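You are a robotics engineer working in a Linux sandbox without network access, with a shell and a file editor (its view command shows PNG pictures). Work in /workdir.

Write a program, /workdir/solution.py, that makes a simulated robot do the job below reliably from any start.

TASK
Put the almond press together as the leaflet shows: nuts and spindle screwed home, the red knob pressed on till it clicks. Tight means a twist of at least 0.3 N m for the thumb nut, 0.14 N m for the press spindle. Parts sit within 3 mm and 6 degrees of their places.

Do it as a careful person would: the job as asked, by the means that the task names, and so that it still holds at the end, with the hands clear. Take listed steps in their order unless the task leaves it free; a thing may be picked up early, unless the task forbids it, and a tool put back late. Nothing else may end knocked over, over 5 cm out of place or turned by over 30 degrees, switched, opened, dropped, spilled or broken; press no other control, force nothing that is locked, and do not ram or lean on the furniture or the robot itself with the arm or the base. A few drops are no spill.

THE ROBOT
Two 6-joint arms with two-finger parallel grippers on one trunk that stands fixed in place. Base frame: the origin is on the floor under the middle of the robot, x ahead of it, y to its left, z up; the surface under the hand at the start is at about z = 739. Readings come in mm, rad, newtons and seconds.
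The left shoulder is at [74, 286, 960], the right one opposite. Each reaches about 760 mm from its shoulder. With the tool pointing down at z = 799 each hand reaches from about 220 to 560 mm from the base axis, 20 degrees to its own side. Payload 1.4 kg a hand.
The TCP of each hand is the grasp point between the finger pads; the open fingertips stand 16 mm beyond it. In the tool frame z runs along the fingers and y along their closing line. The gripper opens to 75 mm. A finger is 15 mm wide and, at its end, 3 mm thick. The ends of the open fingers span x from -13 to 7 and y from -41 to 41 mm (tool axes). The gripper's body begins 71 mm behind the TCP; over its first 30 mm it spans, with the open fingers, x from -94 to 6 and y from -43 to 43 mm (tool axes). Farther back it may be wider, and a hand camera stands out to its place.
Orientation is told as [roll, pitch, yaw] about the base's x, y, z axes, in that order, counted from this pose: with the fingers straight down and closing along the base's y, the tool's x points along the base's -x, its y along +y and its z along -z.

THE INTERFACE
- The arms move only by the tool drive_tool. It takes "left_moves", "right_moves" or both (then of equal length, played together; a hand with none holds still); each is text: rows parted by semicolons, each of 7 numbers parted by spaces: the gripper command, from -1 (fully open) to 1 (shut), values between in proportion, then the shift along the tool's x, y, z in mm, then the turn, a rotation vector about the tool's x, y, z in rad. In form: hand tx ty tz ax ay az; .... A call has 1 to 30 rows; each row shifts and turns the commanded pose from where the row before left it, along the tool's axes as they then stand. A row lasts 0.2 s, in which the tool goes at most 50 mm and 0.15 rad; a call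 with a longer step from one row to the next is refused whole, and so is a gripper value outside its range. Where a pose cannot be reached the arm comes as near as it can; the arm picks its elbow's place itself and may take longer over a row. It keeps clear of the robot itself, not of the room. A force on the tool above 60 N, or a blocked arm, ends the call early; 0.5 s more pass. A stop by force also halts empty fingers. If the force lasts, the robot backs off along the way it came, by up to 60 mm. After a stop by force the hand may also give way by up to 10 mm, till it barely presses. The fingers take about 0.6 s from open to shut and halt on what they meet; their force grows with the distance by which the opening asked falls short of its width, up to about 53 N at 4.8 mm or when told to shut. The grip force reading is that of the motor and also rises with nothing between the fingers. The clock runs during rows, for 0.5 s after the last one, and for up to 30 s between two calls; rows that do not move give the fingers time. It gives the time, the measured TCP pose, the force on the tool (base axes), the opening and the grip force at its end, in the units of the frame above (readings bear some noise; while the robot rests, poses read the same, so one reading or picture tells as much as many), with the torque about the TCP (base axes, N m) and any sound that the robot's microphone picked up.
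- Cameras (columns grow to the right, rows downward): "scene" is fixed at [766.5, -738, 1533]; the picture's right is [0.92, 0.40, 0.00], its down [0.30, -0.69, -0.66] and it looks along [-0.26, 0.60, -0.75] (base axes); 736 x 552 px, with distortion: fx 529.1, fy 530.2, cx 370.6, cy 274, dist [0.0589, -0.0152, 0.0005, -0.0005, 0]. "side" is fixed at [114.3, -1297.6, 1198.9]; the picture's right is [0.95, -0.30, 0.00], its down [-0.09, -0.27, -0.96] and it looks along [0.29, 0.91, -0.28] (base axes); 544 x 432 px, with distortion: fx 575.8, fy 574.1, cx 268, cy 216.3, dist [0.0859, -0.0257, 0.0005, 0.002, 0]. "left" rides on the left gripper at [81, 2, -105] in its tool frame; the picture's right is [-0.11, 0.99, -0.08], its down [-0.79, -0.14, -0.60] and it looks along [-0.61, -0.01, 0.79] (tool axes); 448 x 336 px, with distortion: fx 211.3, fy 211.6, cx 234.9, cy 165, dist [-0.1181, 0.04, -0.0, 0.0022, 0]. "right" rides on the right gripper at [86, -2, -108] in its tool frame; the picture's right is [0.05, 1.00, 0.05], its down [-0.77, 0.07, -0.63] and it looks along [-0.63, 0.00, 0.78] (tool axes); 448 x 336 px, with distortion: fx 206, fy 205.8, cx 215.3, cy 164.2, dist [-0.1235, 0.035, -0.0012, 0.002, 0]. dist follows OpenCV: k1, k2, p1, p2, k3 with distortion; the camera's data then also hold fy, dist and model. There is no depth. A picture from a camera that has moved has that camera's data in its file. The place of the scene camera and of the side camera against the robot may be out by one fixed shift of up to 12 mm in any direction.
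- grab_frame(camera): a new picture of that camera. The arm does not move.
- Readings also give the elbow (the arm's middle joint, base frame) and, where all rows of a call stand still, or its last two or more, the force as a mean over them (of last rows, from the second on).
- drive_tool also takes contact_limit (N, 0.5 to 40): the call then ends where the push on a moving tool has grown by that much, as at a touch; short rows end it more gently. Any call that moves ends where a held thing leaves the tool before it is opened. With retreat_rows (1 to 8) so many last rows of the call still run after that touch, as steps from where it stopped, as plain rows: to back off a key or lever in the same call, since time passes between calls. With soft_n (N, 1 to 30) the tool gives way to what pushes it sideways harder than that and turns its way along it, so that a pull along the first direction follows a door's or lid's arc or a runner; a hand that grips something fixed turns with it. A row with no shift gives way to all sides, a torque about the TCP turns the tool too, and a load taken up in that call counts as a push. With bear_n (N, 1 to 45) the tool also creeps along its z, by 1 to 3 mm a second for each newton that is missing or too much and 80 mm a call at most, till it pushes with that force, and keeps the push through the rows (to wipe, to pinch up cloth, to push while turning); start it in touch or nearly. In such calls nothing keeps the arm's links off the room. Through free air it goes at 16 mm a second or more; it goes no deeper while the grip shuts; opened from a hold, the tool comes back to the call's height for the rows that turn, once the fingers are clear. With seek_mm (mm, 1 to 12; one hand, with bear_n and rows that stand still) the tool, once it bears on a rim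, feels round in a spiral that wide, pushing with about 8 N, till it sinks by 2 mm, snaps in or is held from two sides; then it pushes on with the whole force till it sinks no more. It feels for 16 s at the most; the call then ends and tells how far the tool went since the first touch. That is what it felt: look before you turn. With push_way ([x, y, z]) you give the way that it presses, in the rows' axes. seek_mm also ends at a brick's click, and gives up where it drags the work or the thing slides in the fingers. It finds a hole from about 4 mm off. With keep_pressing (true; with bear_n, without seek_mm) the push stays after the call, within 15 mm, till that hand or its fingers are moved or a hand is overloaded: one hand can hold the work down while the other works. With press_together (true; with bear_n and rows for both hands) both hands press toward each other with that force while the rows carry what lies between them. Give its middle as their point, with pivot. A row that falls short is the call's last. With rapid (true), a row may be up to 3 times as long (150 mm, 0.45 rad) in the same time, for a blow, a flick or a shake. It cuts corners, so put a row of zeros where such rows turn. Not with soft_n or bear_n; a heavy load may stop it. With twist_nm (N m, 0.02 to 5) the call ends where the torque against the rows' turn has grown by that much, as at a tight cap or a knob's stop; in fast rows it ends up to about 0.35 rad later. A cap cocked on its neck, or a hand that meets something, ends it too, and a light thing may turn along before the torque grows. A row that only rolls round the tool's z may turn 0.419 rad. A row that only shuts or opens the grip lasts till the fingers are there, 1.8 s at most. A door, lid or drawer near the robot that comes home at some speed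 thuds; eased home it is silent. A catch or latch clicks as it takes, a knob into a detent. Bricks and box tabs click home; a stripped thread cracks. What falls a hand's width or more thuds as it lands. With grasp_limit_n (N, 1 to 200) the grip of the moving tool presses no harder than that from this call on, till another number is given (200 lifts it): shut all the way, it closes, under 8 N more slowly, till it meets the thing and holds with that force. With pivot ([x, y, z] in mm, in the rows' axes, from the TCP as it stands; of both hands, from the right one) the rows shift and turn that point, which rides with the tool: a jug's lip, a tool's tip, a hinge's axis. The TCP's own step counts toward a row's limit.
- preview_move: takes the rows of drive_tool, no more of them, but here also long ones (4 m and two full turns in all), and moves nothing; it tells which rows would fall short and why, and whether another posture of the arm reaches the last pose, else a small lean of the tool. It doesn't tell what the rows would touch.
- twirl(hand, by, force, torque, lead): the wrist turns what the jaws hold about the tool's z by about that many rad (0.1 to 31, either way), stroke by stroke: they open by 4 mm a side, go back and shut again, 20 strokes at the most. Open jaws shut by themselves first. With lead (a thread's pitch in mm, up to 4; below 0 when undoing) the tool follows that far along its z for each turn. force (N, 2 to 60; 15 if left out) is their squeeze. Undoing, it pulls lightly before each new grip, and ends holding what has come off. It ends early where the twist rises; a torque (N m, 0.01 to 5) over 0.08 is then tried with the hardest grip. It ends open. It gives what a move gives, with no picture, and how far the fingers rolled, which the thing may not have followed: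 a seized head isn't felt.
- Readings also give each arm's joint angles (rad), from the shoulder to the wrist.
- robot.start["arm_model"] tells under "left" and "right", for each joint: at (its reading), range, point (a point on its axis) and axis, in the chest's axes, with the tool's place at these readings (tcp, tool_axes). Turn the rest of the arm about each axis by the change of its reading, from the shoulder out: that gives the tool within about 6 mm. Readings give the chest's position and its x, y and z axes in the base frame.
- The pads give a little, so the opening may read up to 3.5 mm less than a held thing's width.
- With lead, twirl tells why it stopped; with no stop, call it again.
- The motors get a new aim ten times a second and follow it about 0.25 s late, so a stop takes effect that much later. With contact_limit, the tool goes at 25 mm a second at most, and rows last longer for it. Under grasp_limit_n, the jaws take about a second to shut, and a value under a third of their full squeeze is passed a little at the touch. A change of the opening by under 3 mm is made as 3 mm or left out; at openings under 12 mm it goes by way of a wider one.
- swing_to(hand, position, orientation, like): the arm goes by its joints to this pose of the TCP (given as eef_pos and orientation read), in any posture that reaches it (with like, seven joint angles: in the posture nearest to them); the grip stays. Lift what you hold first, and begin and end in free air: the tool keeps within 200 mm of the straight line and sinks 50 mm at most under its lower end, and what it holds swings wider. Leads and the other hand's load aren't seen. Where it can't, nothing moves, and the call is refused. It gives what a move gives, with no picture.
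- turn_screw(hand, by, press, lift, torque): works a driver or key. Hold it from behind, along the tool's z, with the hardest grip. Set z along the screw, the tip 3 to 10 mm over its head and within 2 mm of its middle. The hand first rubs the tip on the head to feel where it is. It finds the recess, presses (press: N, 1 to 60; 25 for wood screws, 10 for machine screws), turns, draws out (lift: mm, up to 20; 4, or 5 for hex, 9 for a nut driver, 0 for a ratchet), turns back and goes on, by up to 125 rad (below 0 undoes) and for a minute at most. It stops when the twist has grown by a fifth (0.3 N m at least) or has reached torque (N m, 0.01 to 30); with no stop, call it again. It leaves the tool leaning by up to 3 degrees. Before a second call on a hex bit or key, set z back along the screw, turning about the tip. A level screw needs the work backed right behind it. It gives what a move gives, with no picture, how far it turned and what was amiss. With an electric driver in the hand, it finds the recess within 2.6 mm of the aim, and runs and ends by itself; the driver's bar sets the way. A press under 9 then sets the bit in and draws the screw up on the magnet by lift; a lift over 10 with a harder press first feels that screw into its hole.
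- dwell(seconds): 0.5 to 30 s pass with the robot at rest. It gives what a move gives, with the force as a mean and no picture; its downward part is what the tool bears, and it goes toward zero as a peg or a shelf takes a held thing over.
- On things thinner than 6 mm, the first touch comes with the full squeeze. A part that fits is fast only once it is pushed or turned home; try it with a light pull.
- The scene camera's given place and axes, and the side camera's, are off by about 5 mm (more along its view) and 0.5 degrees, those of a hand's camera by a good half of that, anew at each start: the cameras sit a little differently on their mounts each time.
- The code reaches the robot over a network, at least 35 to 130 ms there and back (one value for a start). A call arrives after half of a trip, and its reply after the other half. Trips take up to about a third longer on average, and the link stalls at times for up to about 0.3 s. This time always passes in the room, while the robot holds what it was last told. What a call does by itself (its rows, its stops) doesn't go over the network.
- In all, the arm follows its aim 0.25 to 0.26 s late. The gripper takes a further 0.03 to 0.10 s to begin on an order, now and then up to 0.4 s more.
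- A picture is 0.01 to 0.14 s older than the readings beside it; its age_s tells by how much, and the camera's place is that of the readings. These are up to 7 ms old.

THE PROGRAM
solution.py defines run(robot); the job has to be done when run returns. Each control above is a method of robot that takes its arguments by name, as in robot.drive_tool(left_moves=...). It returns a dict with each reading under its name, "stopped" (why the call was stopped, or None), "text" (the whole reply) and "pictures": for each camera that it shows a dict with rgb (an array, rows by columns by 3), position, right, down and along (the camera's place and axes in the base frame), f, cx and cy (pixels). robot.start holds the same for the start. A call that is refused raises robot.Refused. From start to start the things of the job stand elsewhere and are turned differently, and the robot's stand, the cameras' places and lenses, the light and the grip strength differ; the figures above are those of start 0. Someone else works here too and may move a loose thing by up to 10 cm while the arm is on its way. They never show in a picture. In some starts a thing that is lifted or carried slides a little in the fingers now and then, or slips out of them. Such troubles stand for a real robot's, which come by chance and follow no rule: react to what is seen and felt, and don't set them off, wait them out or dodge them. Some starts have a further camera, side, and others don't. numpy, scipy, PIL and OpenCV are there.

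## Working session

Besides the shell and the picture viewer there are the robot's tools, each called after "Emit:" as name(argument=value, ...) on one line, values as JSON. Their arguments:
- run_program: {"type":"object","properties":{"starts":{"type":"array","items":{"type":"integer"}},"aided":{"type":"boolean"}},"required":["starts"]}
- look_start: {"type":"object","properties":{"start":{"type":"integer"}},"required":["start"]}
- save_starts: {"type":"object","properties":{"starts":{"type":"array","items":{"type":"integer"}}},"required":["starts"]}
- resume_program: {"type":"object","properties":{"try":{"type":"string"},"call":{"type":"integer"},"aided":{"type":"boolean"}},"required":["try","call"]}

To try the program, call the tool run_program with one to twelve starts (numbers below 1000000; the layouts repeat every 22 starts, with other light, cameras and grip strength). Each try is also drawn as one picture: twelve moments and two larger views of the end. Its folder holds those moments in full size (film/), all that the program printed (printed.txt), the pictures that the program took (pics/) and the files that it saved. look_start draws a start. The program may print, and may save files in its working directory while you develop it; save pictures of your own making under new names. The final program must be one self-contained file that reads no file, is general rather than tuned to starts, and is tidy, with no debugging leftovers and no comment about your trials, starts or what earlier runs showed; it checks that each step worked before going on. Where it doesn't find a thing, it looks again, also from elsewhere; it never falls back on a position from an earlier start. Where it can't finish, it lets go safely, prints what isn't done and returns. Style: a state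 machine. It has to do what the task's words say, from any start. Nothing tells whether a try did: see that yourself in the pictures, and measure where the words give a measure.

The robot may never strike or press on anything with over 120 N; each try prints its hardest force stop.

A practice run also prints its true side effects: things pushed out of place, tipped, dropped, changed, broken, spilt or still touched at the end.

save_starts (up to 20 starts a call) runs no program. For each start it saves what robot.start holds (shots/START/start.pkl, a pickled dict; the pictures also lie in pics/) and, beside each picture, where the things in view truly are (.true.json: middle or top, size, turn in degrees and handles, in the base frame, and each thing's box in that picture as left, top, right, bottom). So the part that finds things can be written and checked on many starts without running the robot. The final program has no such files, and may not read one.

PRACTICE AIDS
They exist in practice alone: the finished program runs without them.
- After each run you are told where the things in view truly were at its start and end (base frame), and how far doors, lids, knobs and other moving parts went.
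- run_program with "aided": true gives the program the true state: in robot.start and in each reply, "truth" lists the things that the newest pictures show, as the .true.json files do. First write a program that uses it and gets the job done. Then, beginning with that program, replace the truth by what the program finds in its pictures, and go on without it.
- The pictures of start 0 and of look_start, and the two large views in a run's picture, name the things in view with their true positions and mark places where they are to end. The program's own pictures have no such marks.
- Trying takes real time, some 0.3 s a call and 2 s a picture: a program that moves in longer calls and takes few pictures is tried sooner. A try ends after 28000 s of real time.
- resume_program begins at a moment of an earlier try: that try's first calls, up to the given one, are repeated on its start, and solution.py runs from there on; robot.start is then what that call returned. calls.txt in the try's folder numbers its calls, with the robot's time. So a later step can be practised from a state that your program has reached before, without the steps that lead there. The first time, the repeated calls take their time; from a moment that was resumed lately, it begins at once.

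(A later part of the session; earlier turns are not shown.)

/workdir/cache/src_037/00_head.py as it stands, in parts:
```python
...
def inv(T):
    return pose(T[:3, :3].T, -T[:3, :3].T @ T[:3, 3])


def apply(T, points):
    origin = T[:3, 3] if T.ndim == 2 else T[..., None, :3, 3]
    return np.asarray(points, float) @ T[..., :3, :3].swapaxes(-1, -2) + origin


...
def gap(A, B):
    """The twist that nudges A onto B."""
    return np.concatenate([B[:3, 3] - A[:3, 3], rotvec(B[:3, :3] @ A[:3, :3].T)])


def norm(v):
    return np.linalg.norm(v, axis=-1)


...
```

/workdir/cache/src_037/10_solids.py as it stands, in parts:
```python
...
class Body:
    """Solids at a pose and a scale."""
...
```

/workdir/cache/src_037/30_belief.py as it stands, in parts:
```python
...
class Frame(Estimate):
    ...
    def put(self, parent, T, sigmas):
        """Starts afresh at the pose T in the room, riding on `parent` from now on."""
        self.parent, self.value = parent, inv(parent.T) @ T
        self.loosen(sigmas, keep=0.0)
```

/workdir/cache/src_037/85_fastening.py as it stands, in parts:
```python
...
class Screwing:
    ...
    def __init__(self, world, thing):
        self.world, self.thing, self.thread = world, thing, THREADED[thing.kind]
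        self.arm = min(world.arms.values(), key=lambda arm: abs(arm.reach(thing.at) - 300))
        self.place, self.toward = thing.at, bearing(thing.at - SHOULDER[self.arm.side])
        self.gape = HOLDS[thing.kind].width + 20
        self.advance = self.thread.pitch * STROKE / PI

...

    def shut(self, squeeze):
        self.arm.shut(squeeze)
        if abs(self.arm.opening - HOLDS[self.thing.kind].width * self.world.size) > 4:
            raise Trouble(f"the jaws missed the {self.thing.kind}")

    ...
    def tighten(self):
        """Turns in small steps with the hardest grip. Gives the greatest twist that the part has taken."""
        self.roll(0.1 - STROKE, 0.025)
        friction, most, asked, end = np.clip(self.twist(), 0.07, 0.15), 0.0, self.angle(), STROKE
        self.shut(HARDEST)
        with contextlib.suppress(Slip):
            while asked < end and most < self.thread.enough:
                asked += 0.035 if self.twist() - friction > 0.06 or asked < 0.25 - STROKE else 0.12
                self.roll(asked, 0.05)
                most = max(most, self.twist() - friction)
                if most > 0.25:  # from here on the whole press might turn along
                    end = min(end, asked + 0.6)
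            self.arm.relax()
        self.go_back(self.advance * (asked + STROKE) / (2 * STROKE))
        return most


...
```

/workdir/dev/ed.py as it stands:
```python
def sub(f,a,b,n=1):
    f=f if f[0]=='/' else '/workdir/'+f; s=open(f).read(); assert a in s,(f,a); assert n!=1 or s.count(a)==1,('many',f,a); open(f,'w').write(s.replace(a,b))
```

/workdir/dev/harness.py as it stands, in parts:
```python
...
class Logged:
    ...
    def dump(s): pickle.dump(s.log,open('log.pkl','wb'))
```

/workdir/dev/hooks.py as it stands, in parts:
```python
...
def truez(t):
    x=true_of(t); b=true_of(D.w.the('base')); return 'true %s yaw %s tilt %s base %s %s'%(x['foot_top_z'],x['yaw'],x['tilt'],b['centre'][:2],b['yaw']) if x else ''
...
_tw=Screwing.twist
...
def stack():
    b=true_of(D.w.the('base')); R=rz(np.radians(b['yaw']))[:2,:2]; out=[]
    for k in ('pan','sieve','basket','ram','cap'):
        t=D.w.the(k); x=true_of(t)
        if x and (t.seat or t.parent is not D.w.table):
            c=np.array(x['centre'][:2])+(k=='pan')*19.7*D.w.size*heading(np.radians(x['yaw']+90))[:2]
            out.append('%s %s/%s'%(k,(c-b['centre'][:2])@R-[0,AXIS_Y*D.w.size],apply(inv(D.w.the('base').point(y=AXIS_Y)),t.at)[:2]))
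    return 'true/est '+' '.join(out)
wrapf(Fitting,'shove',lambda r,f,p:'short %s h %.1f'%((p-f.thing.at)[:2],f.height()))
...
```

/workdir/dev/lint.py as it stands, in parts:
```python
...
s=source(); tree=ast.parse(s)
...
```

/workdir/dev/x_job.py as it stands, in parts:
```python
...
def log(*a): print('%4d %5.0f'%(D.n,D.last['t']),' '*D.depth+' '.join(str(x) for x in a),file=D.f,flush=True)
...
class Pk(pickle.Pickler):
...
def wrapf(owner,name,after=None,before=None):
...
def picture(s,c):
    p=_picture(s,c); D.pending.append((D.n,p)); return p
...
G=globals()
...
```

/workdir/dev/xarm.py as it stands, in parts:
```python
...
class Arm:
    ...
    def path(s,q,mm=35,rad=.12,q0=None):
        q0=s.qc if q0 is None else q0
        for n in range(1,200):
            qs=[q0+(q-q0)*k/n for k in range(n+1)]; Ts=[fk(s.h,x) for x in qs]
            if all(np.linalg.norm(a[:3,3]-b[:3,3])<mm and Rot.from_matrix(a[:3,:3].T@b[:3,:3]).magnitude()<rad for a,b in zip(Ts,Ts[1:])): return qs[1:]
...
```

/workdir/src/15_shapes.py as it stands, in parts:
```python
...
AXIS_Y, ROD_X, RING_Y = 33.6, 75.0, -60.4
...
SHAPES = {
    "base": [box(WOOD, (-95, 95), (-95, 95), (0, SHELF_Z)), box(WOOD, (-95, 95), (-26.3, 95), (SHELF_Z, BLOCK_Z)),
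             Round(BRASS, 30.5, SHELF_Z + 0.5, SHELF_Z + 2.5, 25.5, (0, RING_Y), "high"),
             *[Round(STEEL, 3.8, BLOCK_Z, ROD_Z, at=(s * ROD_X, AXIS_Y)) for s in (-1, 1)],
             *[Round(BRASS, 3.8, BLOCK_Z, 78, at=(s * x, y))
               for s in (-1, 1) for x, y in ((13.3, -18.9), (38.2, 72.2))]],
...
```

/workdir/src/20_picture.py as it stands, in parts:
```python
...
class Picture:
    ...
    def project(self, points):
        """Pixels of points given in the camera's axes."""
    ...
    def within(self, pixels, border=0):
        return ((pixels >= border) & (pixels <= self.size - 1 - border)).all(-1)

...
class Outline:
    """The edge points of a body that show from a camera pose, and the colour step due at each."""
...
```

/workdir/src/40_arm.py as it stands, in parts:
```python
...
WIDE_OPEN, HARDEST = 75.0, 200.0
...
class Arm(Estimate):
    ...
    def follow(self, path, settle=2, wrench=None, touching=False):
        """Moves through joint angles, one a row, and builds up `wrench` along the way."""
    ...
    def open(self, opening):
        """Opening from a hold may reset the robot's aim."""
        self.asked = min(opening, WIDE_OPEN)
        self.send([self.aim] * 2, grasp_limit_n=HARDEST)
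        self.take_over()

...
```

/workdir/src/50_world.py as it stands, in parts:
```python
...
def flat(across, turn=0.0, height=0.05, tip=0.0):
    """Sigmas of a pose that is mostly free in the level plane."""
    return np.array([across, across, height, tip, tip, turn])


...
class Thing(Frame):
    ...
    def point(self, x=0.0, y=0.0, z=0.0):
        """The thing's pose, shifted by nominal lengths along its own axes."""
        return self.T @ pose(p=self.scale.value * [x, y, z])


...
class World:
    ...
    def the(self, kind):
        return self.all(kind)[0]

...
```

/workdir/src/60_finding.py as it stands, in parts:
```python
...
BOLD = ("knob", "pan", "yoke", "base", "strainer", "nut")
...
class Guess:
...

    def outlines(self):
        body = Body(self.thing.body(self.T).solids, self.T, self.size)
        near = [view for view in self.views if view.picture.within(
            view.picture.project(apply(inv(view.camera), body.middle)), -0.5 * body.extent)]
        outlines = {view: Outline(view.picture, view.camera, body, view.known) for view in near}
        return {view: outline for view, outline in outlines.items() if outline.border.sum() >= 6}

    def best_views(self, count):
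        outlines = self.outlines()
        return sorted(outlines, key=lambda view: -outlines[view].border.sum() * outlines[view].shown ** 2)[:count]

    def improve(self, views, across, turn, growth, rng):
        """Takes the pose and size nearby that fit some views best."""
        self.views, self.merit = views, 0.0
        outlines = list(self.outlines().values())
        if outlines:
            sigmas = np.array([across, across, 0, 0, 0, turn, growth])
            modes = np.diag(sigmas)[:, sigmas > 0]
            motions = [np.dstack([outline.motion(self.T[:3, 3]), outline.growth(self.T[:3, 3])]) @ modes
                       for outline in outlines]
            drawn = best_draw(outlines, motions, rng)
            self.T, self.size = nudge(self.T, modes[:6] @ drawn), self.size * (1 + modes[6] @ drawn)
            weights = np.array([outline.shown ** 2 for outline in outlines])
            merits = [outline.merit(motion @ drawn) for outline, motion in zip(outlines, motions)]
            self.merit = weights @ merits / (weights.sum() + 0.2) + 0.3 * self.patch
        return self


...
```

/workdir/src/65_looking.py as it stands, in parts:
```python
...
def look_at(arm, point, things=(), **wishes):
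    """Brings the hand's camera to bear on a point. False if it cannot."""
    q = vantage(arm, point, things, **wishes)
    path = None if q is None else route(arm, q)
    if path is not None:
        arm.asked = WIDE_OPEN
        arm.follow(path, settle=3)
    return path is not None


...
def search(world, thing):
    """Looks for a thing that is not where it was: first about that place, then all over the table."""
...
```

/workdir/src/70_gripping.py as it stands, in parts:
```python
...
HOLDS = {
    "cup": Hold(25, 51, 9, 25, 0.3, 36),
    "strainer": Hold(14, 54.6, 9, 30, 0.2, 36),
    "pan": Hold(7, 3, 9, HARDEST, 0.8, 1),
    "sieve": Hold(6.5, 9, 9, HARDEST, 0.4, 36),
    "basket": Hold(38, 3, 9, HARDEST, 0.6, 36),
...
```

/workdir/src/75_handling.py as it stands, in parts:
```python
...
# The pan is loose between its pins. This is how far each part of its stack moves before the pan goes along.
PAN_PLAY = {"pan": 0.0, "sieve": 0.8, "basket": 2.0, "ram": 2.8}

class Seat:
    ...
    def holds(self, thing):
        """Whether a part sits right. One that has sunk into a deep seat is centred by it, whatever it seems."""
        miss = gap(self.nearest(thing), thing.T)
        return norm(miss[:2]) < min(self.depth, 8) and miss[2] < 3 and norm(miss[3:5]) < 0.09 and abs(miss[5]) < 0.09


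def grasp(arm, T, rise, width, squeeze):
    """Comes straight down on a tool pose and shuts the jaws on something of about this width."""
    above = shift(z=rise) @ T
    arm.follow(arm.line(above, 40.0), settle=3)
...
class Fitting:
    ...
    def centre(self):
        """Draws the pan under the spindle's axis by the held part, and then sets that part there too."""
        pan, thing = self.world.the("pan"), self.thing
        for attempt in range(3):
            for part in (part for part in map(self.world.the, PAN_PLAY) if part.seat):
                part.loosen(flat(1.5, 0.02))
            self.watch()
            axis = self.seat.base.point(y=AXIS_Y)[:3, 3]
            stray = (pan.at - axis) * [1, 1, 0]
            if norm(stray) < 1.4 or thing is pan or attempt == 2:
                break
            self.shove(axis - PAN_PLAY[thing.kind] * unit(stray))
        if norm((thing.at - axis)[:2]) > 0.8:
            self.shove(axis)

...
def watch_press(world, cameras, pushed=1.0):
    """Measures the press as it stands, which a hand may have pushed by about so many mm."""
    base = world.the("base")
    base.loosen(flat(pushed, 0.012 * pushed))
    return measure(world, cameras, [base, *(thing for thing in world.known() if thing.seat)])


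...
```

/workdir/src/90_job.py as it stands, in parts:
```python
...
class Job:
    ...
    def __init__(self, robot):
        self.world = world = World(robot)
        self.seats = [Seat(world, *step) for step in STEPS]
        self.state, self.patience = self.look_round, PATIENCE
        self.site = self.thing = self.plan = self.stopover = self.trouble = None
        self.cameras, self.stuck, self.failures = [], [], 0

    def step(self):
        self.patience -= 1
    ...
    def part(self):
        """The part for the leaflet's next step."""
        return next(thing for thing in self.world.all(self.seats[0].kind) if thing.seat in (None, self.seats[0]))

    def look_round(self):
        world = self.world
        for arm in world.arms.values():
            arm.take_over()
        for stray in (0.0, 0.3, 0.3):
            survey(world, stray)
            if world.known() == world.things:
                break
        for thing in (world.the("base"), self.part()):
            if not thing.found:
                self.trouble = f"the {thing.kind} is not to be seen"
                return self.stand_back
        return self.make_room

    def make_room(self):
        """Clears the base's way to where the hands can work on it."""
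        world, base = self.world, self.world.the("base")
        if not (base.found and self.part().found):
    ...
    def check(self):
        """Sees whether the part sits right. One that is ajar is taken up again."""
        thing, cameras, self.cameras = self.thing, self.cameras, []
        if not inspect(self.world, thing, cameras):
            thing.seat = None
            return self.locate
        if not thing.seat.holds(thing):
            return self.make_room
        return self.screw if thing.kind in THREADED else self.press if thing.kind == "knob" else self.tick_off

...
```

View /workdir/runs/038_start20/film.png

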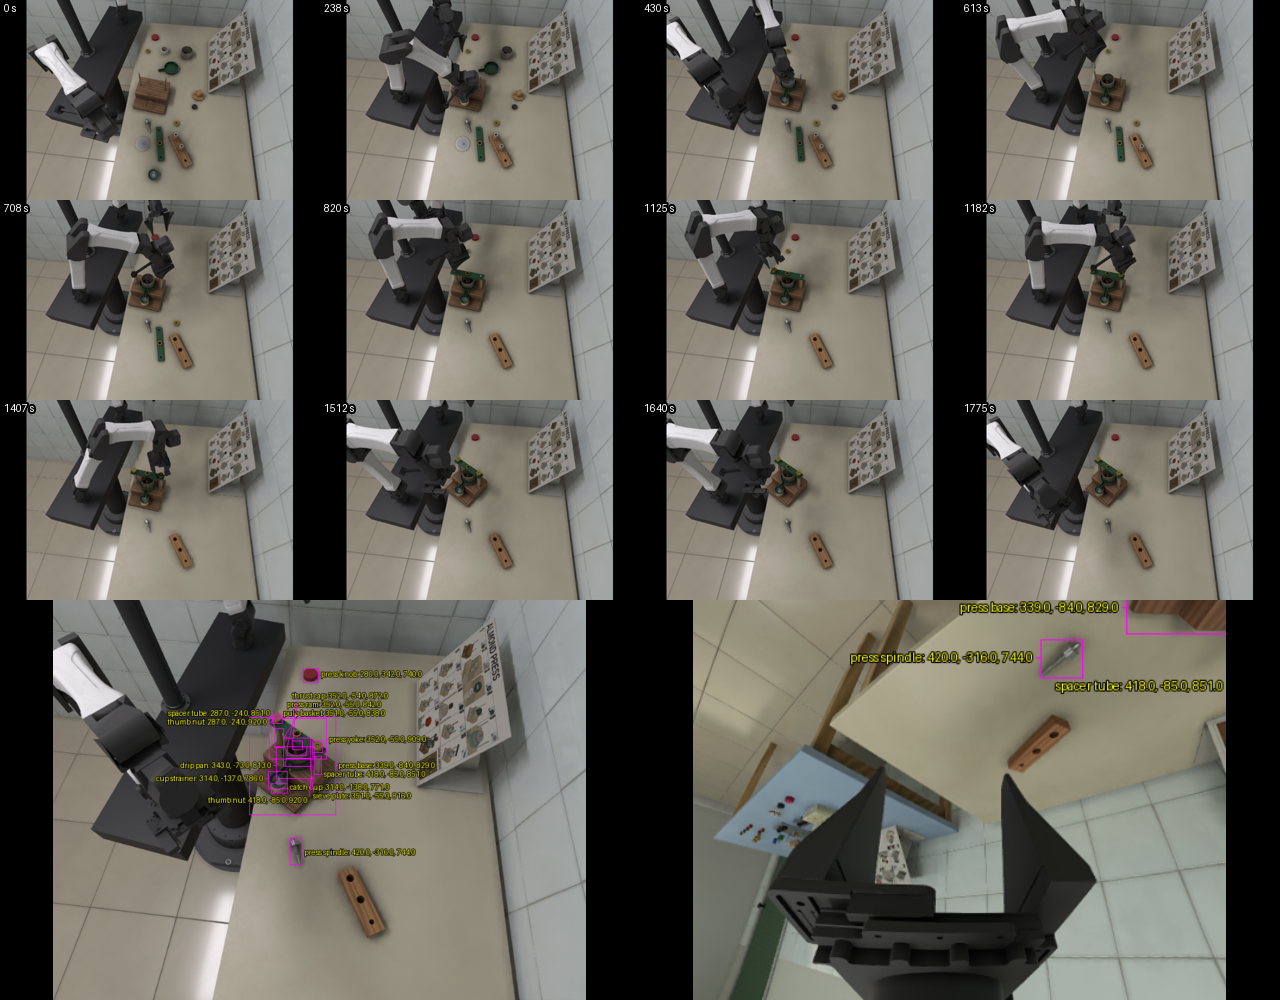

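```bash
cd /workdir; for d in runs/035_start1{16,25,27} runs/037*; do echo "## $d"; grep "true/est" $d/dev.log | sed -E 's/ +/ /g; s/\[ /[/g; s/true\/est//' | cut -c1-220 | awk '/ram/' | head -4; done
```

```text
## runs/035_start116
 306 596 < centre  pan [-0.5 1.3]/[-0.3 0.5] sieve [0.2 1. ]/[0.8 0.2] basket [0.9 0.3]/[-0.1 -0.1] ram [2.3 0.4]/[-0.3 0.4]
 312 600 < glance_round  pan [-0.5 1.3]/[-0.2 0.5] sieve [0.2 1. ]/[0. 0.5] basket [0.9 0.3]/[-0.1 -0. ] ram [1.6 -0.4]/[0.4 1. ]
 348 660 < glance_round  pan [-0.5 1.3]/[-0.6 0.5] sieve [0.2 1. ]/[0.5 0.7] basket [0.9 0.3]/[-0. -0.] ram [1.6 1. ]/[0.6 0.6] cap [1.6 1. ]/[1. 0.2]
## runs/035_start125
 362 707 < centre  pan [-1.1 -0.8]/[-0.3 -1. ] sieve [-1. 0.6]/[1.3 0.7] basket [-1. 0.6]/[-2.4 -2.7] ram [-1.7 -1.2]/[0.2 0.4]
 369 711 < glance_round  pan [-1.1 -0.8]/[-0.3 -1. ] sieve [-1. 0.6]/[0. 0.2] basket [-1. 0.6]/[-2.5 -2.7] ram [-1.4 -0.3]/[-1. -1.]
 411 776 < glance_round  pan [-1.1 -0.8]/[-0.4 -0.8] sieve [-1.7 -1.3]/[0.1 0.4] basket [-1.7 -1.3]/[-2.3 -2.2] ram [-2.1 -2.2]/[-0.9 -0.4] cap [-1.2 -2.6]/[-1.1 -2.1]
## runs/035_start127
 321 650 < centre  pan [0.3 1.2]/[-0.4 0.7] sieve [0.2 0.6]/[-0.3 -0.4] basket [0.2 0.6]/[1.3 -0.6] ram [-0.3 -0.3]/[0.1 0.6]
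 328 655 < glance_round  pan [0.3 1.2]/[-0.3 0.7] sieve [0.2 0.6]/[-0.2 -0.1] basket [0.2 0.6]/[1.3 -0.8] ram [-0.3 -0.3]/[1.6 0.8]
 361 713 < glance_round  pan [0.3 1.2]/[-0.4 0.8] sieve [0.2 0.6]/[-0.4 -0.1] basket [0.2 0.6]/[1.1 -0.8] ram [-0.3 -0.3]/[0.9 0.9] cap [-0.3 -0.3]/[-0.5 -0.2]
## runs/037_start124
 397 757 < centre  pan [-0.7 -0.8]/[-0.2 -1.3] sieve [0.7 -1.4]/[0.8 -2.2] basket [1.6 -1.1]/[2.3 -0.8] ram [0.3 -0.5]/[0.2 0.5]
 404 762 < glance_round  pan [-0.7 -0.8]/[-0.2 -1.3] sieve [0.7 -1.4]/[0.8 -2.2] basket [1.6 -1.1]/[2.3 -0.7] ram [0.3 -0.5]/[0.5 0.2]
 443 833 < glance_round  pan [-0.7 -0.8]/[-0.2 -1.3] sieve [0.7 -1.4]/[0.9 -2.1] basket [1.6 -1.1]/[2.4 -0.4] ram [2. -2.]/[0.6 0.4] cap [1.6 -1.1]/[1.9 -0.7]
## runs/037_start128
 329 627 < centre  pan [0.6 -0.2]/[0.2 -0.3] sieve [1.2 0.9]/[1.8 1.5] basket [1.7 -1.3]/[5.1 0.7] ram [1.7 -1.3]/[0.1 0.6]
 335 632 < glance_round  pan [0.6 -0.2]/[0.2 -0.4] sieve [0.9 -0.1]/[1.9 1.5] basket [1.7 -1.3]/[5. 0.8] ram [1.7 -1.3]/[2.1 0.5]
 364 683 < glance_round  pan [0.6 -0.2]/[0.2 -0.6] sieve [0.9 -0.1]/[1.5 0.9] basket [1.7 -1.3]/[4.7 0.6] ram [0.7 -1. ]/[1.5 0.1] cap [0.7 -1. ]/[1.2 -0.6]
## runs/037_start132
 318 570 < centre  pan [1. 1.3]/[0.6 1. ] sieve [0.7 0.8]/[1.1 2.4] basket [0.7 0.8]/[2.3 0.9] ram [0.3 -0.1]/[-0.1 0.2]
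 325 574 < glance_round  pan [1. 1.3]/[0.6 1.1] sieve [0.7 0.8]/[1.2 2.4] basket [0.7 0.8]/[2.3 1. ] ram [0.3 -0.1]/[0.7 0.9]
 366 644 < glance_round  pan [1. 1.3]/[0.6 1.2] sieve [0.7 0.8]/[1.2 2.2] basket [0.7 0.8]/[2.2 0.8] ram [-0.6 0.4]/[0.9 1. ] cap [-1.5 0.8]/[-1.7 -0.4]
## runs/037_start140
 555 1019 < centre  pan [0.1 0.5]/[-0.1 -1.1] sieve [0.6 1.9]/[1. -1.9] basket [-0.4 1.6]/[1. 2.7] ram [-0.1 0.6]/[-0.2 -0.5]
 562 1024 < glance_round  pan [0.1 0.5]/[0.1 -0.8] sieve [0.6 1.9]/[0.3 -0.8] basket [-0.4 1.6]/[1. 3.] ram [-0.1 0.6]/[-0.5 -0.9]
 599 1088 < glance_round  pan [0.1 0.5]/[0.2 -0.3] sieve [0.6 1.9]/[0.7 -1.1] basket [-0.4 1.6]/[1.1 3.2] ram [0.6 1.9]/[-0.5 -0.2] cap [0.9 0.9]/[-0.6 1.1]
```

```bash
cd /workdir && cat src/20_picture.py src/30_belief.py; sed -n 85,137p src/10_solids.py
```

```text
# ---------------------------------------------------------------- pictures

# Log colours are compared as lightness, redness and yellowness; hue counts more than shade.
OPPONENT = np.array([[0.33, 0.34, 0.33], [2.0, -2.0, 0.0], [1.0, 1.0, -2.0]], np.float32)
# Roughly how each stuff differs from a plain table top, in those terms.
TONES = np.array([
    [0.0, 0.0, 0.0], [-0.15, 0.3, 0.55], [0.05, 0.2, 1.2], [0.0, -0.1, -0.25], [-0.6, -0.85, -0.1],
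    [-0.5, 1.6, 0.7], [-0.9, -0.07, -0.2], [0.0, -0.03, -0.1], [-0.3, 0.05, 0.1], [-0.7, -0.08, -0.3],
    [0.7, 0.0, 0.0]])


class Picture:
    """One camera picture with its lens."""

    def __init__(self, camera, data):
        self.camera = camera
        self.rgb = cv2.GaussianBlur(np.asarray(data["rgb"], np.float32), (0, 0), 0.6) + 12
        self.size = np.array(self.rgb.shape[1::-1])
        self.focus = np.array([data["f"], data.get("fy", data["f"])])
        self.centre = np.array([data["cx"], data["cy"]])
        self.lens = np.array(data.get("dist", np.zeros(5)), float)
        axes = np.array([data["right"], data["down"], data["along"]], float).T
        self.told = pose(Rotation.from_matrix(axes).as_matrix(), data["position"])
        self.slope_cache = {}

    def project(self, points):
        """Pixels of points given in the camera's axes."""
        x, y = np.clip(points[..., :2] / np.maximum(points[..., 2:], 1.0), -3, 3).T
        k1, k2, p1, p2, k3 = self.lens
        r2 = x * x + y * y
        radial = 1 + r2 * (k1 + r2 * (k2 + r2 * k3))
        radial = np.where((r2 < 3) & (points[..., 2].T > 1), radial, 1e3)
        u = x * radial + 2 * p1 * x * y + p2 * (r2 + 2 * x * x)
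        v = y * radial + 2 * p2 * x * y + p1 * (r2 + 2 * y * y)
        return np.array([u, v]).T * self.focus + self.centre

    def rays(self, pixels):
        flat = (np.asarray(pixels, float).reshape(-1, 1, 2) - self.centre) / self.focus
        xy = cv2.undistortPoints(flat, np.eye(3), self.lens).reshape(-1, 2)
        return unit(np.column_stack([xy, np.ones(len(xy))]))

    def within(self, pixels, border=0):
        return ((pixels >= border) & (pixels <= self.size - 1 - border)).all(-1)

    def sample(self, pixels):
        return cv2.remap(self.rgb, pixels.astype(np.float32), None, cv2.INTER_LINEAR,
                         borderMode=cv2.BORDER_REPLICATE)

    def sheen(self):
        """The same view, with lightness standing for glints and for lack of tint. Polished steel stands out in it."""
        twin, tones = copy.copy(self), np.log(self.rgb) @ OPPONENT.T
        light, tint = tones[..., 0].copy(), cv2.GaussianBlur(tones @ np.float32([0, 1.1, 2.7]), (0, 0), 0.5)
        usual = cv2.medianBlur(np.uint8(np.clip(50 + 50 * tint, 0, 255)), 81) / np.float32(50) - 1
        glints = cv2.GaussianBlur(abs(light - cv2.GaussianBlur(light, (0, 0), 1.3)), (0, 0), 1.1)
        sheen = np.clip(usual - tint, -0.1, 1.0) + 0.7 * glints / (glints + 0.03)
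        twin.rgb, twin.slope_cache = np.dstack([np.exp(sheen)] * 3), {}
        return twin

    def slopes(self, blur):
        """Per pixel, the colour step of an edge across the columns and across the rows."""
        if blur not in self.slope_cache:
            tone = cv2.GaussianBlur(np.log(self.rgb) @ OPPONENT.T, (0, 0), blur)
            gain = math.hypot(blur, 1.2) * 2.5 / 8
            self.slope_cache[blur] = np.concatenate(
                [cv2.Sobel(tone, -1, *way, scale=gain) for way in ((1, 0), (0, 1))], axis=2)
        return self.slope_cache[blur]


class Outline:
    """The edge points of a body that show from a camera pose, and the colour step due at each."""

    def __init__(self, picture, camera, body, screens, spacing=3.0):
        self.picture, eye = picture, camera[:3, 3]
        if body.solids is SHAPES["spindle"] and lean(body.T) > 1 and norm(body.middle - eye) > 250:
            self.picture, body = picture.sheen, Body(SPINDLE_CORE, body.T, body.scale)
        self.pixel = norm(body.T[:3, 3] - eye) / picture.focus[0]
        points, tangents, curve = body.edges(eye, spacing * self.pixel)
        rays, ranges = unit(points - eye), norm(points - eye)
        across = np.cross(rays, tangents)
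        facing = np.flatnonzero((norm(across) > 0.25) & (cast([body], eye, rays, 0.3)[0] > ranges - 1.0))
        keep = facing[picture.within(picture.project(apply(inv(camera), points[facing])), 3)]
        keep = keep[cast(screens, eye, rays[keep], 0.3)[0] > ranges[keep] - 1.0]
        self.shown = len(keep) / max(len(facing), 1)
        bodies = [body, *screens]
        aside = unit(across[keep]) / picture.focus[0]
        probes = unit(np.vstack([rays[keep] + k * aside for k in (-1.3, 1.3, -3.5, 3.5)]))
        depth, stuff, face = (a.reshape(4, -1) for a in cast(bodies, eye, probes))
        differs = stuff[0] != stuff[1]
        jumps = depth[:2].max(0) > depth[:2].min(0) + 12 * self.pixel
        real = differs | jumps | (face[0] != face[1])
        if body.solids[0].stuff != FINGER:
            real &= ~((stuff == FINGER) & (depth < ranges[keep])).any(0)
        keep = keep[real]
        self.points = body.local(points[keep])
        self.tangents = tangents[keep] @ body.T[:3, :3]
        self.curve = curve[keep]
        self.stuff = stuff[:2, real]
        self.border = differs[real]
        due = TONES[self.stuff[1]] - TONES[self.stuff[0]]
        self.signed = norm(due) > 0.55
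        self.due = np.where(self.signed[:, None], unit(due), [1.0, 0.0, 0.0])
        self.place(camera, body)

    def __len__(self):
        return len(self.points)

    def place(self, camera, body):
        """Projects the points anew. `flow` is how their pixels move as they shift in the room."""
        self.world = apply(body.T, self.points * body.scale)
        seen = apply(inv(camera), self.world)
        self.pixels = self.picture.project(seen)
        self.flow = np.stack([(self.picture.project(seen + 0.05 * axis) - self.pixels) / 0.05
                              for axis in camera[:3, :3]], axis=2)
        along = unit(np.einsum("nij,nj->ni", self.flow, self.tangents @ body.T[:3, :3].T))
        self.normals = along[:, ::-1] * [-1, 1]

    def motion(self, about):
        """Pixel motion (n, 2, 6) for a twist of the body about a point."""
        return np.concatenate([self.flow, np.cross((self.world - about)[:, None], self.flow)], axis=2)

    def growth(self, about):
        """Pixel motion (n, 2, 1) as the body grows from a point."""
        return self.flow @ (self.world - about)[:, :, None]

    def score(self, pixels, blur, pick):
        """For trial pixels (trials, n, 2) of the picked points: how much each lies on a fitting edge."""
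        slopes = self.picture.slopes(blur)
        u, v = np.clip(np.rint(pixels).astype(int), 0, self.picture.size - 1).transpose(2, 0, 1)
        weights = (self.normals[pick, :, None] * self.due[pick, None, :]).reshape(-1, 6).astype(np.float32)
        step = np.einsum("tnc,nc->tn", slopes[v, u], weights)
        step = np.where(self.signed[pick], step, abs(step))
        return step / (abs(step) + 0.5)

    def merit(self, moved):
        """How well the border runs along edges once its pixels are moved, give or take a pixel."""
        jolts = np.array(list(itertools.product((-1, 0, 1), repeat=2)))[:, None]
        u, v = np.clip(np.rint(self.pixels + moved + jolts).astype(int), 0, self.picture.size - 1).transpose(2, 0, 1)
        slopes = self.picture.slopes(1.0)[v, u].reshape(9, -1, 2, 3)
        across, along = (np.einsum("tnic,ni->tnc", slopes, way)
                         for way in (self.normals, self.normals[:, ::-1] * [1, -1]))
        step = np.where(self.signed, (across * self.due).sum(-1), norm(across))
        return ((step - norm(along)) / (norm(across) + norm(along) + 0.1))[:, self.border].mean(1).max()

    def match(self, reach):
        """Per point: how far along its normal the picture's edge lies, and how clear it is (0 to 1)."""
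        offsets = np.arange(-reach - 1, reach + 1.01, 0.5)
        line = self.pixels[:, None] + offsets[:, None] * self.normals[:, None]
        along = (self.normals[:, ::-1] * [1, -1])[:, None]
        colours = sum(self.picture.sample(line + k * along) for k in (-1.1, 0, 1.1)) / 3
        level = colours[:, abs(offsets) < 2.6].mean(1, keepdims=True)
        steps = 3 * ((colours[:, 2:] - colours[:, :-2]) / level) @ OPPONENT.T
        strength = np.where(self.signed[:, None], np.einsum("nkc,nc->nk", steps, self.due), norm(steps))
        before, here, after = strength[:, :-2], strength[:, 1:-1], strength[:, 2:]
        offsets = offsets[2:-2]
        merit = np.where((here >= before) & (here > after), here, 0) * np.exp(-(offsets / reach) ** 2)
        at = (np.arange(len(merit)), merit.argmax(1))
        bend = np.minimum(before[at] - 2 * here[at] + after[at], -1e-6)
        offset = offsets[at[1]] + np.clip(0.25 * (before[at] - after[at]) / bend, -0.25, 0.25)
        clear = np.where(merit[at] > 0, np.clip((here[at] - 0.08) / 0.3, 0, 1), 0)
        return offset, clear


def best_draw(outlines, motions, rng, roam=np.inf):
    """Searches errors of unit spread for those that lay the outlines best on the picture's edges.

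    motions[i] (n, 2, d) is the pixel motion of outlines[i] for each of the d errors.
    The search spreads by `roam` pixels at most.
    """
    picks = []
    for outline in outlines:
        border = np.flatnonzero(outline.border)
        picks.append(rng.permutation(border)[:int(8 + 3 * math.sqrt(len(border)))])
    stacked = np.vstack([np.vstack(motion[pick]) for motion, pick in zip(motions, picks)])
    sway, ways = np.linalg.eigh(2 * stacked.T @ stacked / len(stacked))
    sway, ways = np.sqrt(sway[sway > 1.5]), ways[:, sway > 1.5]
    if not len(sway) or not roam:
        return np.zeros(len(ways))
    motions = [np.vstack(motion[pick] @ ways).T for motion, pick in zip(motions, picks)]
    roams = np.minimum(sway, roam)
    crowd = np.prod(1 + roams / 2)
    trials = 1.2 * roams / sway * rng.standard_normal((int(np.clip(60 * crowd, 100, 4000)), len(sway)))
    for blur in (4.0, 4.0, 2.0, 2.0, 1.0, 1.0)[0 if crowd > 100 else 2 if crowd > 20 else 4:]:
        merit = sum(o.score(o.pixels[pick] + (trials @ motion).reshape(len(trials), -1, 2), blur, pick).sum(1)
                    for o, motion, pick in zip(outlines, motions, picks)) / (len(stacked) / 2)
        best = trials[np.argsort(0.002 * (trials ** 2).sum(1) - merit)[:15]]
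        jitter = rng.standard_normal((60 * min(len(sway), 5), len(sway))) * np.minimum(0.5 * blur / sway, 0.5)
        trials = np.vstack([best, np.repeat(best, len(jitter) // 15, axis=0) + jitter])
    return ways @ best[0]
# ---------------------------------------------------------------- what is known, and how well

class Belief:
    """A Kalman filter. Each member has a `value` and owns a `span` of the errors."""

    def __init__(self):
        self.members = []
        self.spread = np.zeros((0, 0))
        self.unseen = np.zeros(0)  # the variances as they would be with nothing measured

    def __len__(self):
        return len(self.spread)

    def correct(self, errors):
        for member in self.members:
            member.correct(errors[member.span])

    def save(self):
        return [member.value for member in self.members], self.spread.copy()

    def restore(self, saved):
        for member, value in zip(self.members, saved[0]):
            member.value = value
        self.spread = saved[1].copy()

    def fade(self):
        """Halves the weight of all that has been measured."""
        units = np.sqrt(np.outer(self.unseen, self.unseen))
        shares, axes = np.linalg.eigh(np.divide(self.spread, units, out=np.zeros_like(units), where=units > 0))
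        shares = np.maximum(shares, 0)
        self.spread = units * ((axes * np.maximum(2 * shares / (1 + shares), shares)) @ axes.T)

    def modes(self, link):
        """Independent errors of unit spread, as columns, that account for all that `link` measures."""
        values, axes = np.linalg.eigh(self.spread)
        root = axes * np.sqrt(np.maximum(values, 0))
        _, sizes, ways = np.linalg.svd(link @ root, full_matrices=False)
        return root @ ways[sizes > 1e-6].T


class Estimate:
    """Some numbers in the filter."""

    def __init__(self, belief, value, sigmas):
        self.belief, self.value = belief, value
        self.span = slice(len(belief), len(belief) + len(sigmas))
        belief.members.append(self)
        belief.spread, belief.unseen = (np.pad(array, (0, len(sigmas))) for array in (belief.spread, belief.unseen))
        self.loosen(sigmas)

    def correct(self, error):
        self.value = self.value + error

    def loosen(self, sigmas, keep=1.0):
        """Keeps a share of the old error and adds a new one, given by its sigmas or by its modes as columns."""
        spread, keep = self.belief.spread, np.broadcast_to(keep, len(sigmas))
        spread[self.span] *= keep[:, None]
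        spread[:, self.span] *= keep
        modes = np.diag(sigmas) if np.ndim(sigmas) == 1 else sigmas
        spread[self.span, self.span] += modes @ modes.T
        self.belief.unseen[self.span] = keep ** 2 * self.belief.unseen[self.span] + (modes ** 2).sum(1)

    def link(self, columns):
        """Columns for this estimate's errors, set among zeros for all the others."""
        whole = np.zeros((len(columns), len(self.belief)))
        whole[:, self.span] = columns
        return whole


def turn_twists(points, axes):
    """Twists about the origin, as columns, of unit turns about lines."""
    return np.vstack([np.cross(points, axes).T, axes.T])


def pose_twists(axes, point):
    return np.hstack([np.vstack([axes, 0 * axes]), turn_twists(point, axes.T)])


class Frame(Estimate):
    """A pose in a parent frame."""

    def __init__(self, belief, parent, local, sigmas):
        super().__init__(belief, local, sigmas)
        self.parent = parent

    @property
    def T(self):
        return self.parent.T @ self.value if self.parent else self.value

    def correct(self, error):
        self.value = nudge(self.value, error)

    def twists(self):
        if not self.parent:
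            return self.link(pose_twists(np.eye(3), self.T[:3, 3]))
        return self.parent.twists() + self.link(pose_twists(self.parent.T[:3, :3], self.T[:3, 3]))

    def put(self, parent, T, sigmas):
        """Starts afresh at the pose T in the room, riding on `parent` from now on."""
        self.parent, self.value = parent, inv(parent.T) @ T
        self.loosen(sigmas, keep=0.0)
    lines = [(i, i | bit) for i in range(8) for bit in (1, 2, 4) if not i & bit]
    return Hull(stuff, list(itertools.product(xs, ys, zs)), lines if shown else ())


def hole(r, z, at=(0, 0)):
    return Round(BLACK, r, z - 0.2, z + 0.05, at=at, rims="high")


class Body:
    """Solids at a pose and a scale."""

    def __init__(self, solids, T, scale=1.0):
        self.solids, self.T, self.scale = solids, T, scale
        self.middle = apply(T, solids[0].middle * scale)
        self.extent = scale * max(math.dist(s.middle, solids[0].middle) + s.extent for s in solids)

    def local(self, points):
        return (points - self.T[:3, 3]) @ self.T[:3, :3] / self.scale

    def edges(self, eye, step):
        """Points and tangents along the edges as seen from eye, and the number of each one's curve."""
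        curves = [c for s in self.solids for c in s.edges(self.local(eye), step)]
        points, tangents = (np.vstack(part) for part in zip(*curves))
        number = np.repeat(np.arange(len(curves)), [len(c[0]) for c in curves])
        return apply(self.T, points * self.scale), tangents @ self.T[:3, :3].T, number

    def skin(self, step=14.0):
        """Points spread along its edges."""
        return self.edges(apply(self.T, [300.0, 200.0, 100.0]), step)[0]

    def distance(self, points):
        local = self.local(points)
        return self.scale * np.min([s.distance(local) for s in self.solids], axis=0)


def cast(bodies, eye, rays, shrink=0.0):
    """Range, stuff and face number of what each unit ray meets first."""
    best = np.full(len(rays), 1e6)
    stuff, face = np.full(len(rays), TABLE), np.zeros(len(rays), int)
    for body in bodies:
        to = body.middle - eye
        if not len(rays) or to @ to - max((rays @ to).max(), 0) ** 2 > (body.extent - shrink) ** 2:
            continue
        o, d = body.local(eye), rays @ body.T[:3, :3]
        for solid in body.solids:
            to = solid.middle - o
            near = np.flatnonzero(to @ to - (d @ to) ** 2 < (solid.extent - shrink) ** 2)
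            if len(near):
                t, entered = solid.cast(o, d[near], shrink)
                first = t * body.scale < best[near]
                hit = near[first]
                best[hit], stuff[hit], face[hit] = t[first] * body.scale, solid.stuff, entered[first]
    return best, stuff, face
```

```bash
cd /workdir && python3 - <<'E'
import sys; sys.path.insert(0,'dev')
from ed import sub
S='src/'
# a loaded base is looked for together with what is fitted on it
sub(S+'60_finding.py','''        body = Body(self.thing.body(self.T).solids, self.T, self.size)
        near = [view for view in self.views if view.picture.within(
            view.picture.project(apply(inv(view.camera), body.middle)), -0.5 * body.extent)]
        outlines = {view: Outline(view.picture, view.camera, body, view.known) for view in near}
        return {view: outline for view, outline in outlines.items() if outline.border.sum() >= 6}

    def best_views(self, count):
        outlines = self.outlines()
        return sorted(outlines, key=lambda view: -outlines[view].border.sum() * outlines[view].shown ** 2)[:count]
''','''        """What ought to show in a view of the thing, and of the bold parts that are fitted on it."""
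        own = Body(SHAPES[self.thing.kind], self.T, self.size)
        if not view.picture.within(view.picture.project(apply(inv(view.camera), own.middle)), -0.5 * own.extent):
            return []
        fitted = {part.body(self.T @ part.value): part.kind for part in view.world.things if part.parent is self.thing}
        outlines = [Outline(view.picture, view.camera, body, view.known + [b for b in (own, *fitted) if b is not body])
                    for body in (own, *fitted) if body is own or fitted[body] in BOLD]
        return [outline for outline in outlines if outline.border.sum() >= 6]

    def best_views(self, count):
        worth = {view: sum(o.border.sum() * o.shown ** 2 for o in self.outlines(view)) for view in self.views}
        return sorted(filter(worth.get, worth), key=worth.get, reverse=True)[:count]
''')
sub(S+'60_finding.py','    def outlines(self):','    def outlines(self, view):')
sub(S+'60_finding.py','outlines = list(self.outlines().values())','outlines = [outline for view in views for outline in self.outlines(view)]')
sub(S+'65_looking.py','''        arm.asked = WIDE_OPEN
        arm.follow(path, settle=3)''','''        arm.asked = arm.asked if arm.held else WIDE_OPEN
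        arm.follow(path, settle=3)''')
# watch the press while tightening
sub(S+'85_fastening.py','''                if most > 0.25:  # from here on the whole press might turn along
                    end = min(end, asked + 0.6)
''','''                if most > 0.2:
                    end = asked if self.press_turned() > 0.07 else min(end, asked + 0.65)
''')
sub(S+'85_fastening.py','''    def shut(self, squeeze):
        self.arm.shut(squeeze)
''','''    def press_turned(self):
        """How far the whole press has turned along since the jaws were shut."""
        watch_press(self.world, [self.arm.side, "scene"], pushed=2.5)
        return -gap(self.stood, self.thing.parent.T)[5]

    def shut(self, squeeze):
        self.stood = self.thing.parent.T
        self.arm.shut(squeeze)
''')
sub(S+'85_fastening.py','''        self.gape = HOLDS[thing.kind].width + 20
''','''        self.gape, self.stood = HOLDS[thing.kind].width + 20, thing.parent.T
''')
# the cap centres the stack too, and a part that is left off the axis is set again
sub(S+'75_handling.py','"ram": 2.8}','"ram": 2.8, "cap": 3.3}')
sub(S+'75_handling.py','''        return norm(miss[:2]) < min(self.depth, 8) and miss[2] < 3 and norm(miss[3:5]) < 0.09 and abs(miss[5]) < 0.09
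''','''        return norm(miss[:2]) < min(self.depth, 8) and miss[2] < 3 and norm(miss[3:5]) < 0.09 and abs(miss[5]) < 0.09

    def off_axis(self, thing):
        """The level way from the spindle's axis to a part."""
        return (thing.at - self.base.point(y=AXIS_Y)[:3, 3]) * [1, 1, 0]
''')
sub(S+'75_handling.py','''            axis = self.seat.base.point(y=AXIS_Y)[:3, 3]
            stray = (pan.at - axis) * [1, 1, 0]
''','''            axis, stray = self.seat.base.point(y=AXIS_Y)[:3, 3], self.seat.off_axis(pan)
''')
sub(S+'75_handling.py','if norm((thing.at - axis)[:2]) > 0.8:','if norm(self.seat.off_axis(thing)) > 0.8:')
sub(S+'90_job.py','''        """Sees whether the part sits right. One that is ajar is taken up again."""''','''        """Sees whether the part sits right. One that is ajar, or a cap off the spindle's axis, is taken up again."""''')
sub(S+'90_job.py','''            return self.make_room
        return self.screw if''','''            return self.make_room
        if thing.kind == "cap" and norm(thing.seat.off_axis(thing)) > self.leeway:
            self.leeway += 0.3
            return self.make_room
        return self.screw if''')
sub(S+'90_job.py','''        self.cameras, self.stuck, self.failures = [], [], 0
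''','''        self.cameras, self.stuck, self.failures = [], [], 0
        self.leeway = 1.6  # mm by which the cap may seem to be off the spindle's axis
''')
E
cat > dev/stop.py <<'E'
SEEN=set()
def stop_at(job):
    n=len(job.seats); w=job.world
    if job.state.__name__=='glance_round' and n in (11,7,4,2) and n not in SEEN:
        SEEN.add(n); base=w.the('base'); T=base.T; old=G['find']; oldsurvey=G['survey']
        def f(world,thing,views,least):
            if thing is base:
                for v in views: v.picture.slope_cache={}
                Pk(open('refind%d.pkl'%n,'wb')).dump((world,views,T))
            return old(world,thing,views,least)
        G['find']=f; G['survey']=lambda *a,**k:None
        try: search(w,base)
        except Trouble as e: log('refind trouble',e)
        G['find']=old; G['survey']=oldsurvey
        log('REFIND',n,base.found,gap(T,base.T)*[1,1,1,57,57,57])
        if not base.found or norm(gap(T,base.T)*[1,1,1,99,99,99])>12: base.put(w.table,T,flat(4,0.02)); base.found=True
    return False
wrapf(Screwing,'press_turned',lambda r,s:'%.3f twist %.2f %s'%(r,_tw(s),truez(s.thing)))
E
python3 dev/lint.py; python3 dev/t_find.py 3 5 | cut -c1-300; grep -n "\.outlines()" dev/*.py | cut -c1-100; rm -f ck/*.pkl; python3 dev/build.py dev/x_job.py
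```

```text
unused local edges eye
2695 lines; over 120: 0 over 125: 0 over 130: 0 max 120
3 21s ds 0.003 z -0.9 err [-7.  1.] [0.4 1.1] leaf [nan nan] 0.98 0.62 missing [] wrong [] top -1 235 620
5 19s ds 0.000 z 0.9 err [-3.  2.] [0.6 0.8] leaf [nan nan] 1.00 0.59 missing [] wrong [] top -15 260 585
2790 lines
```

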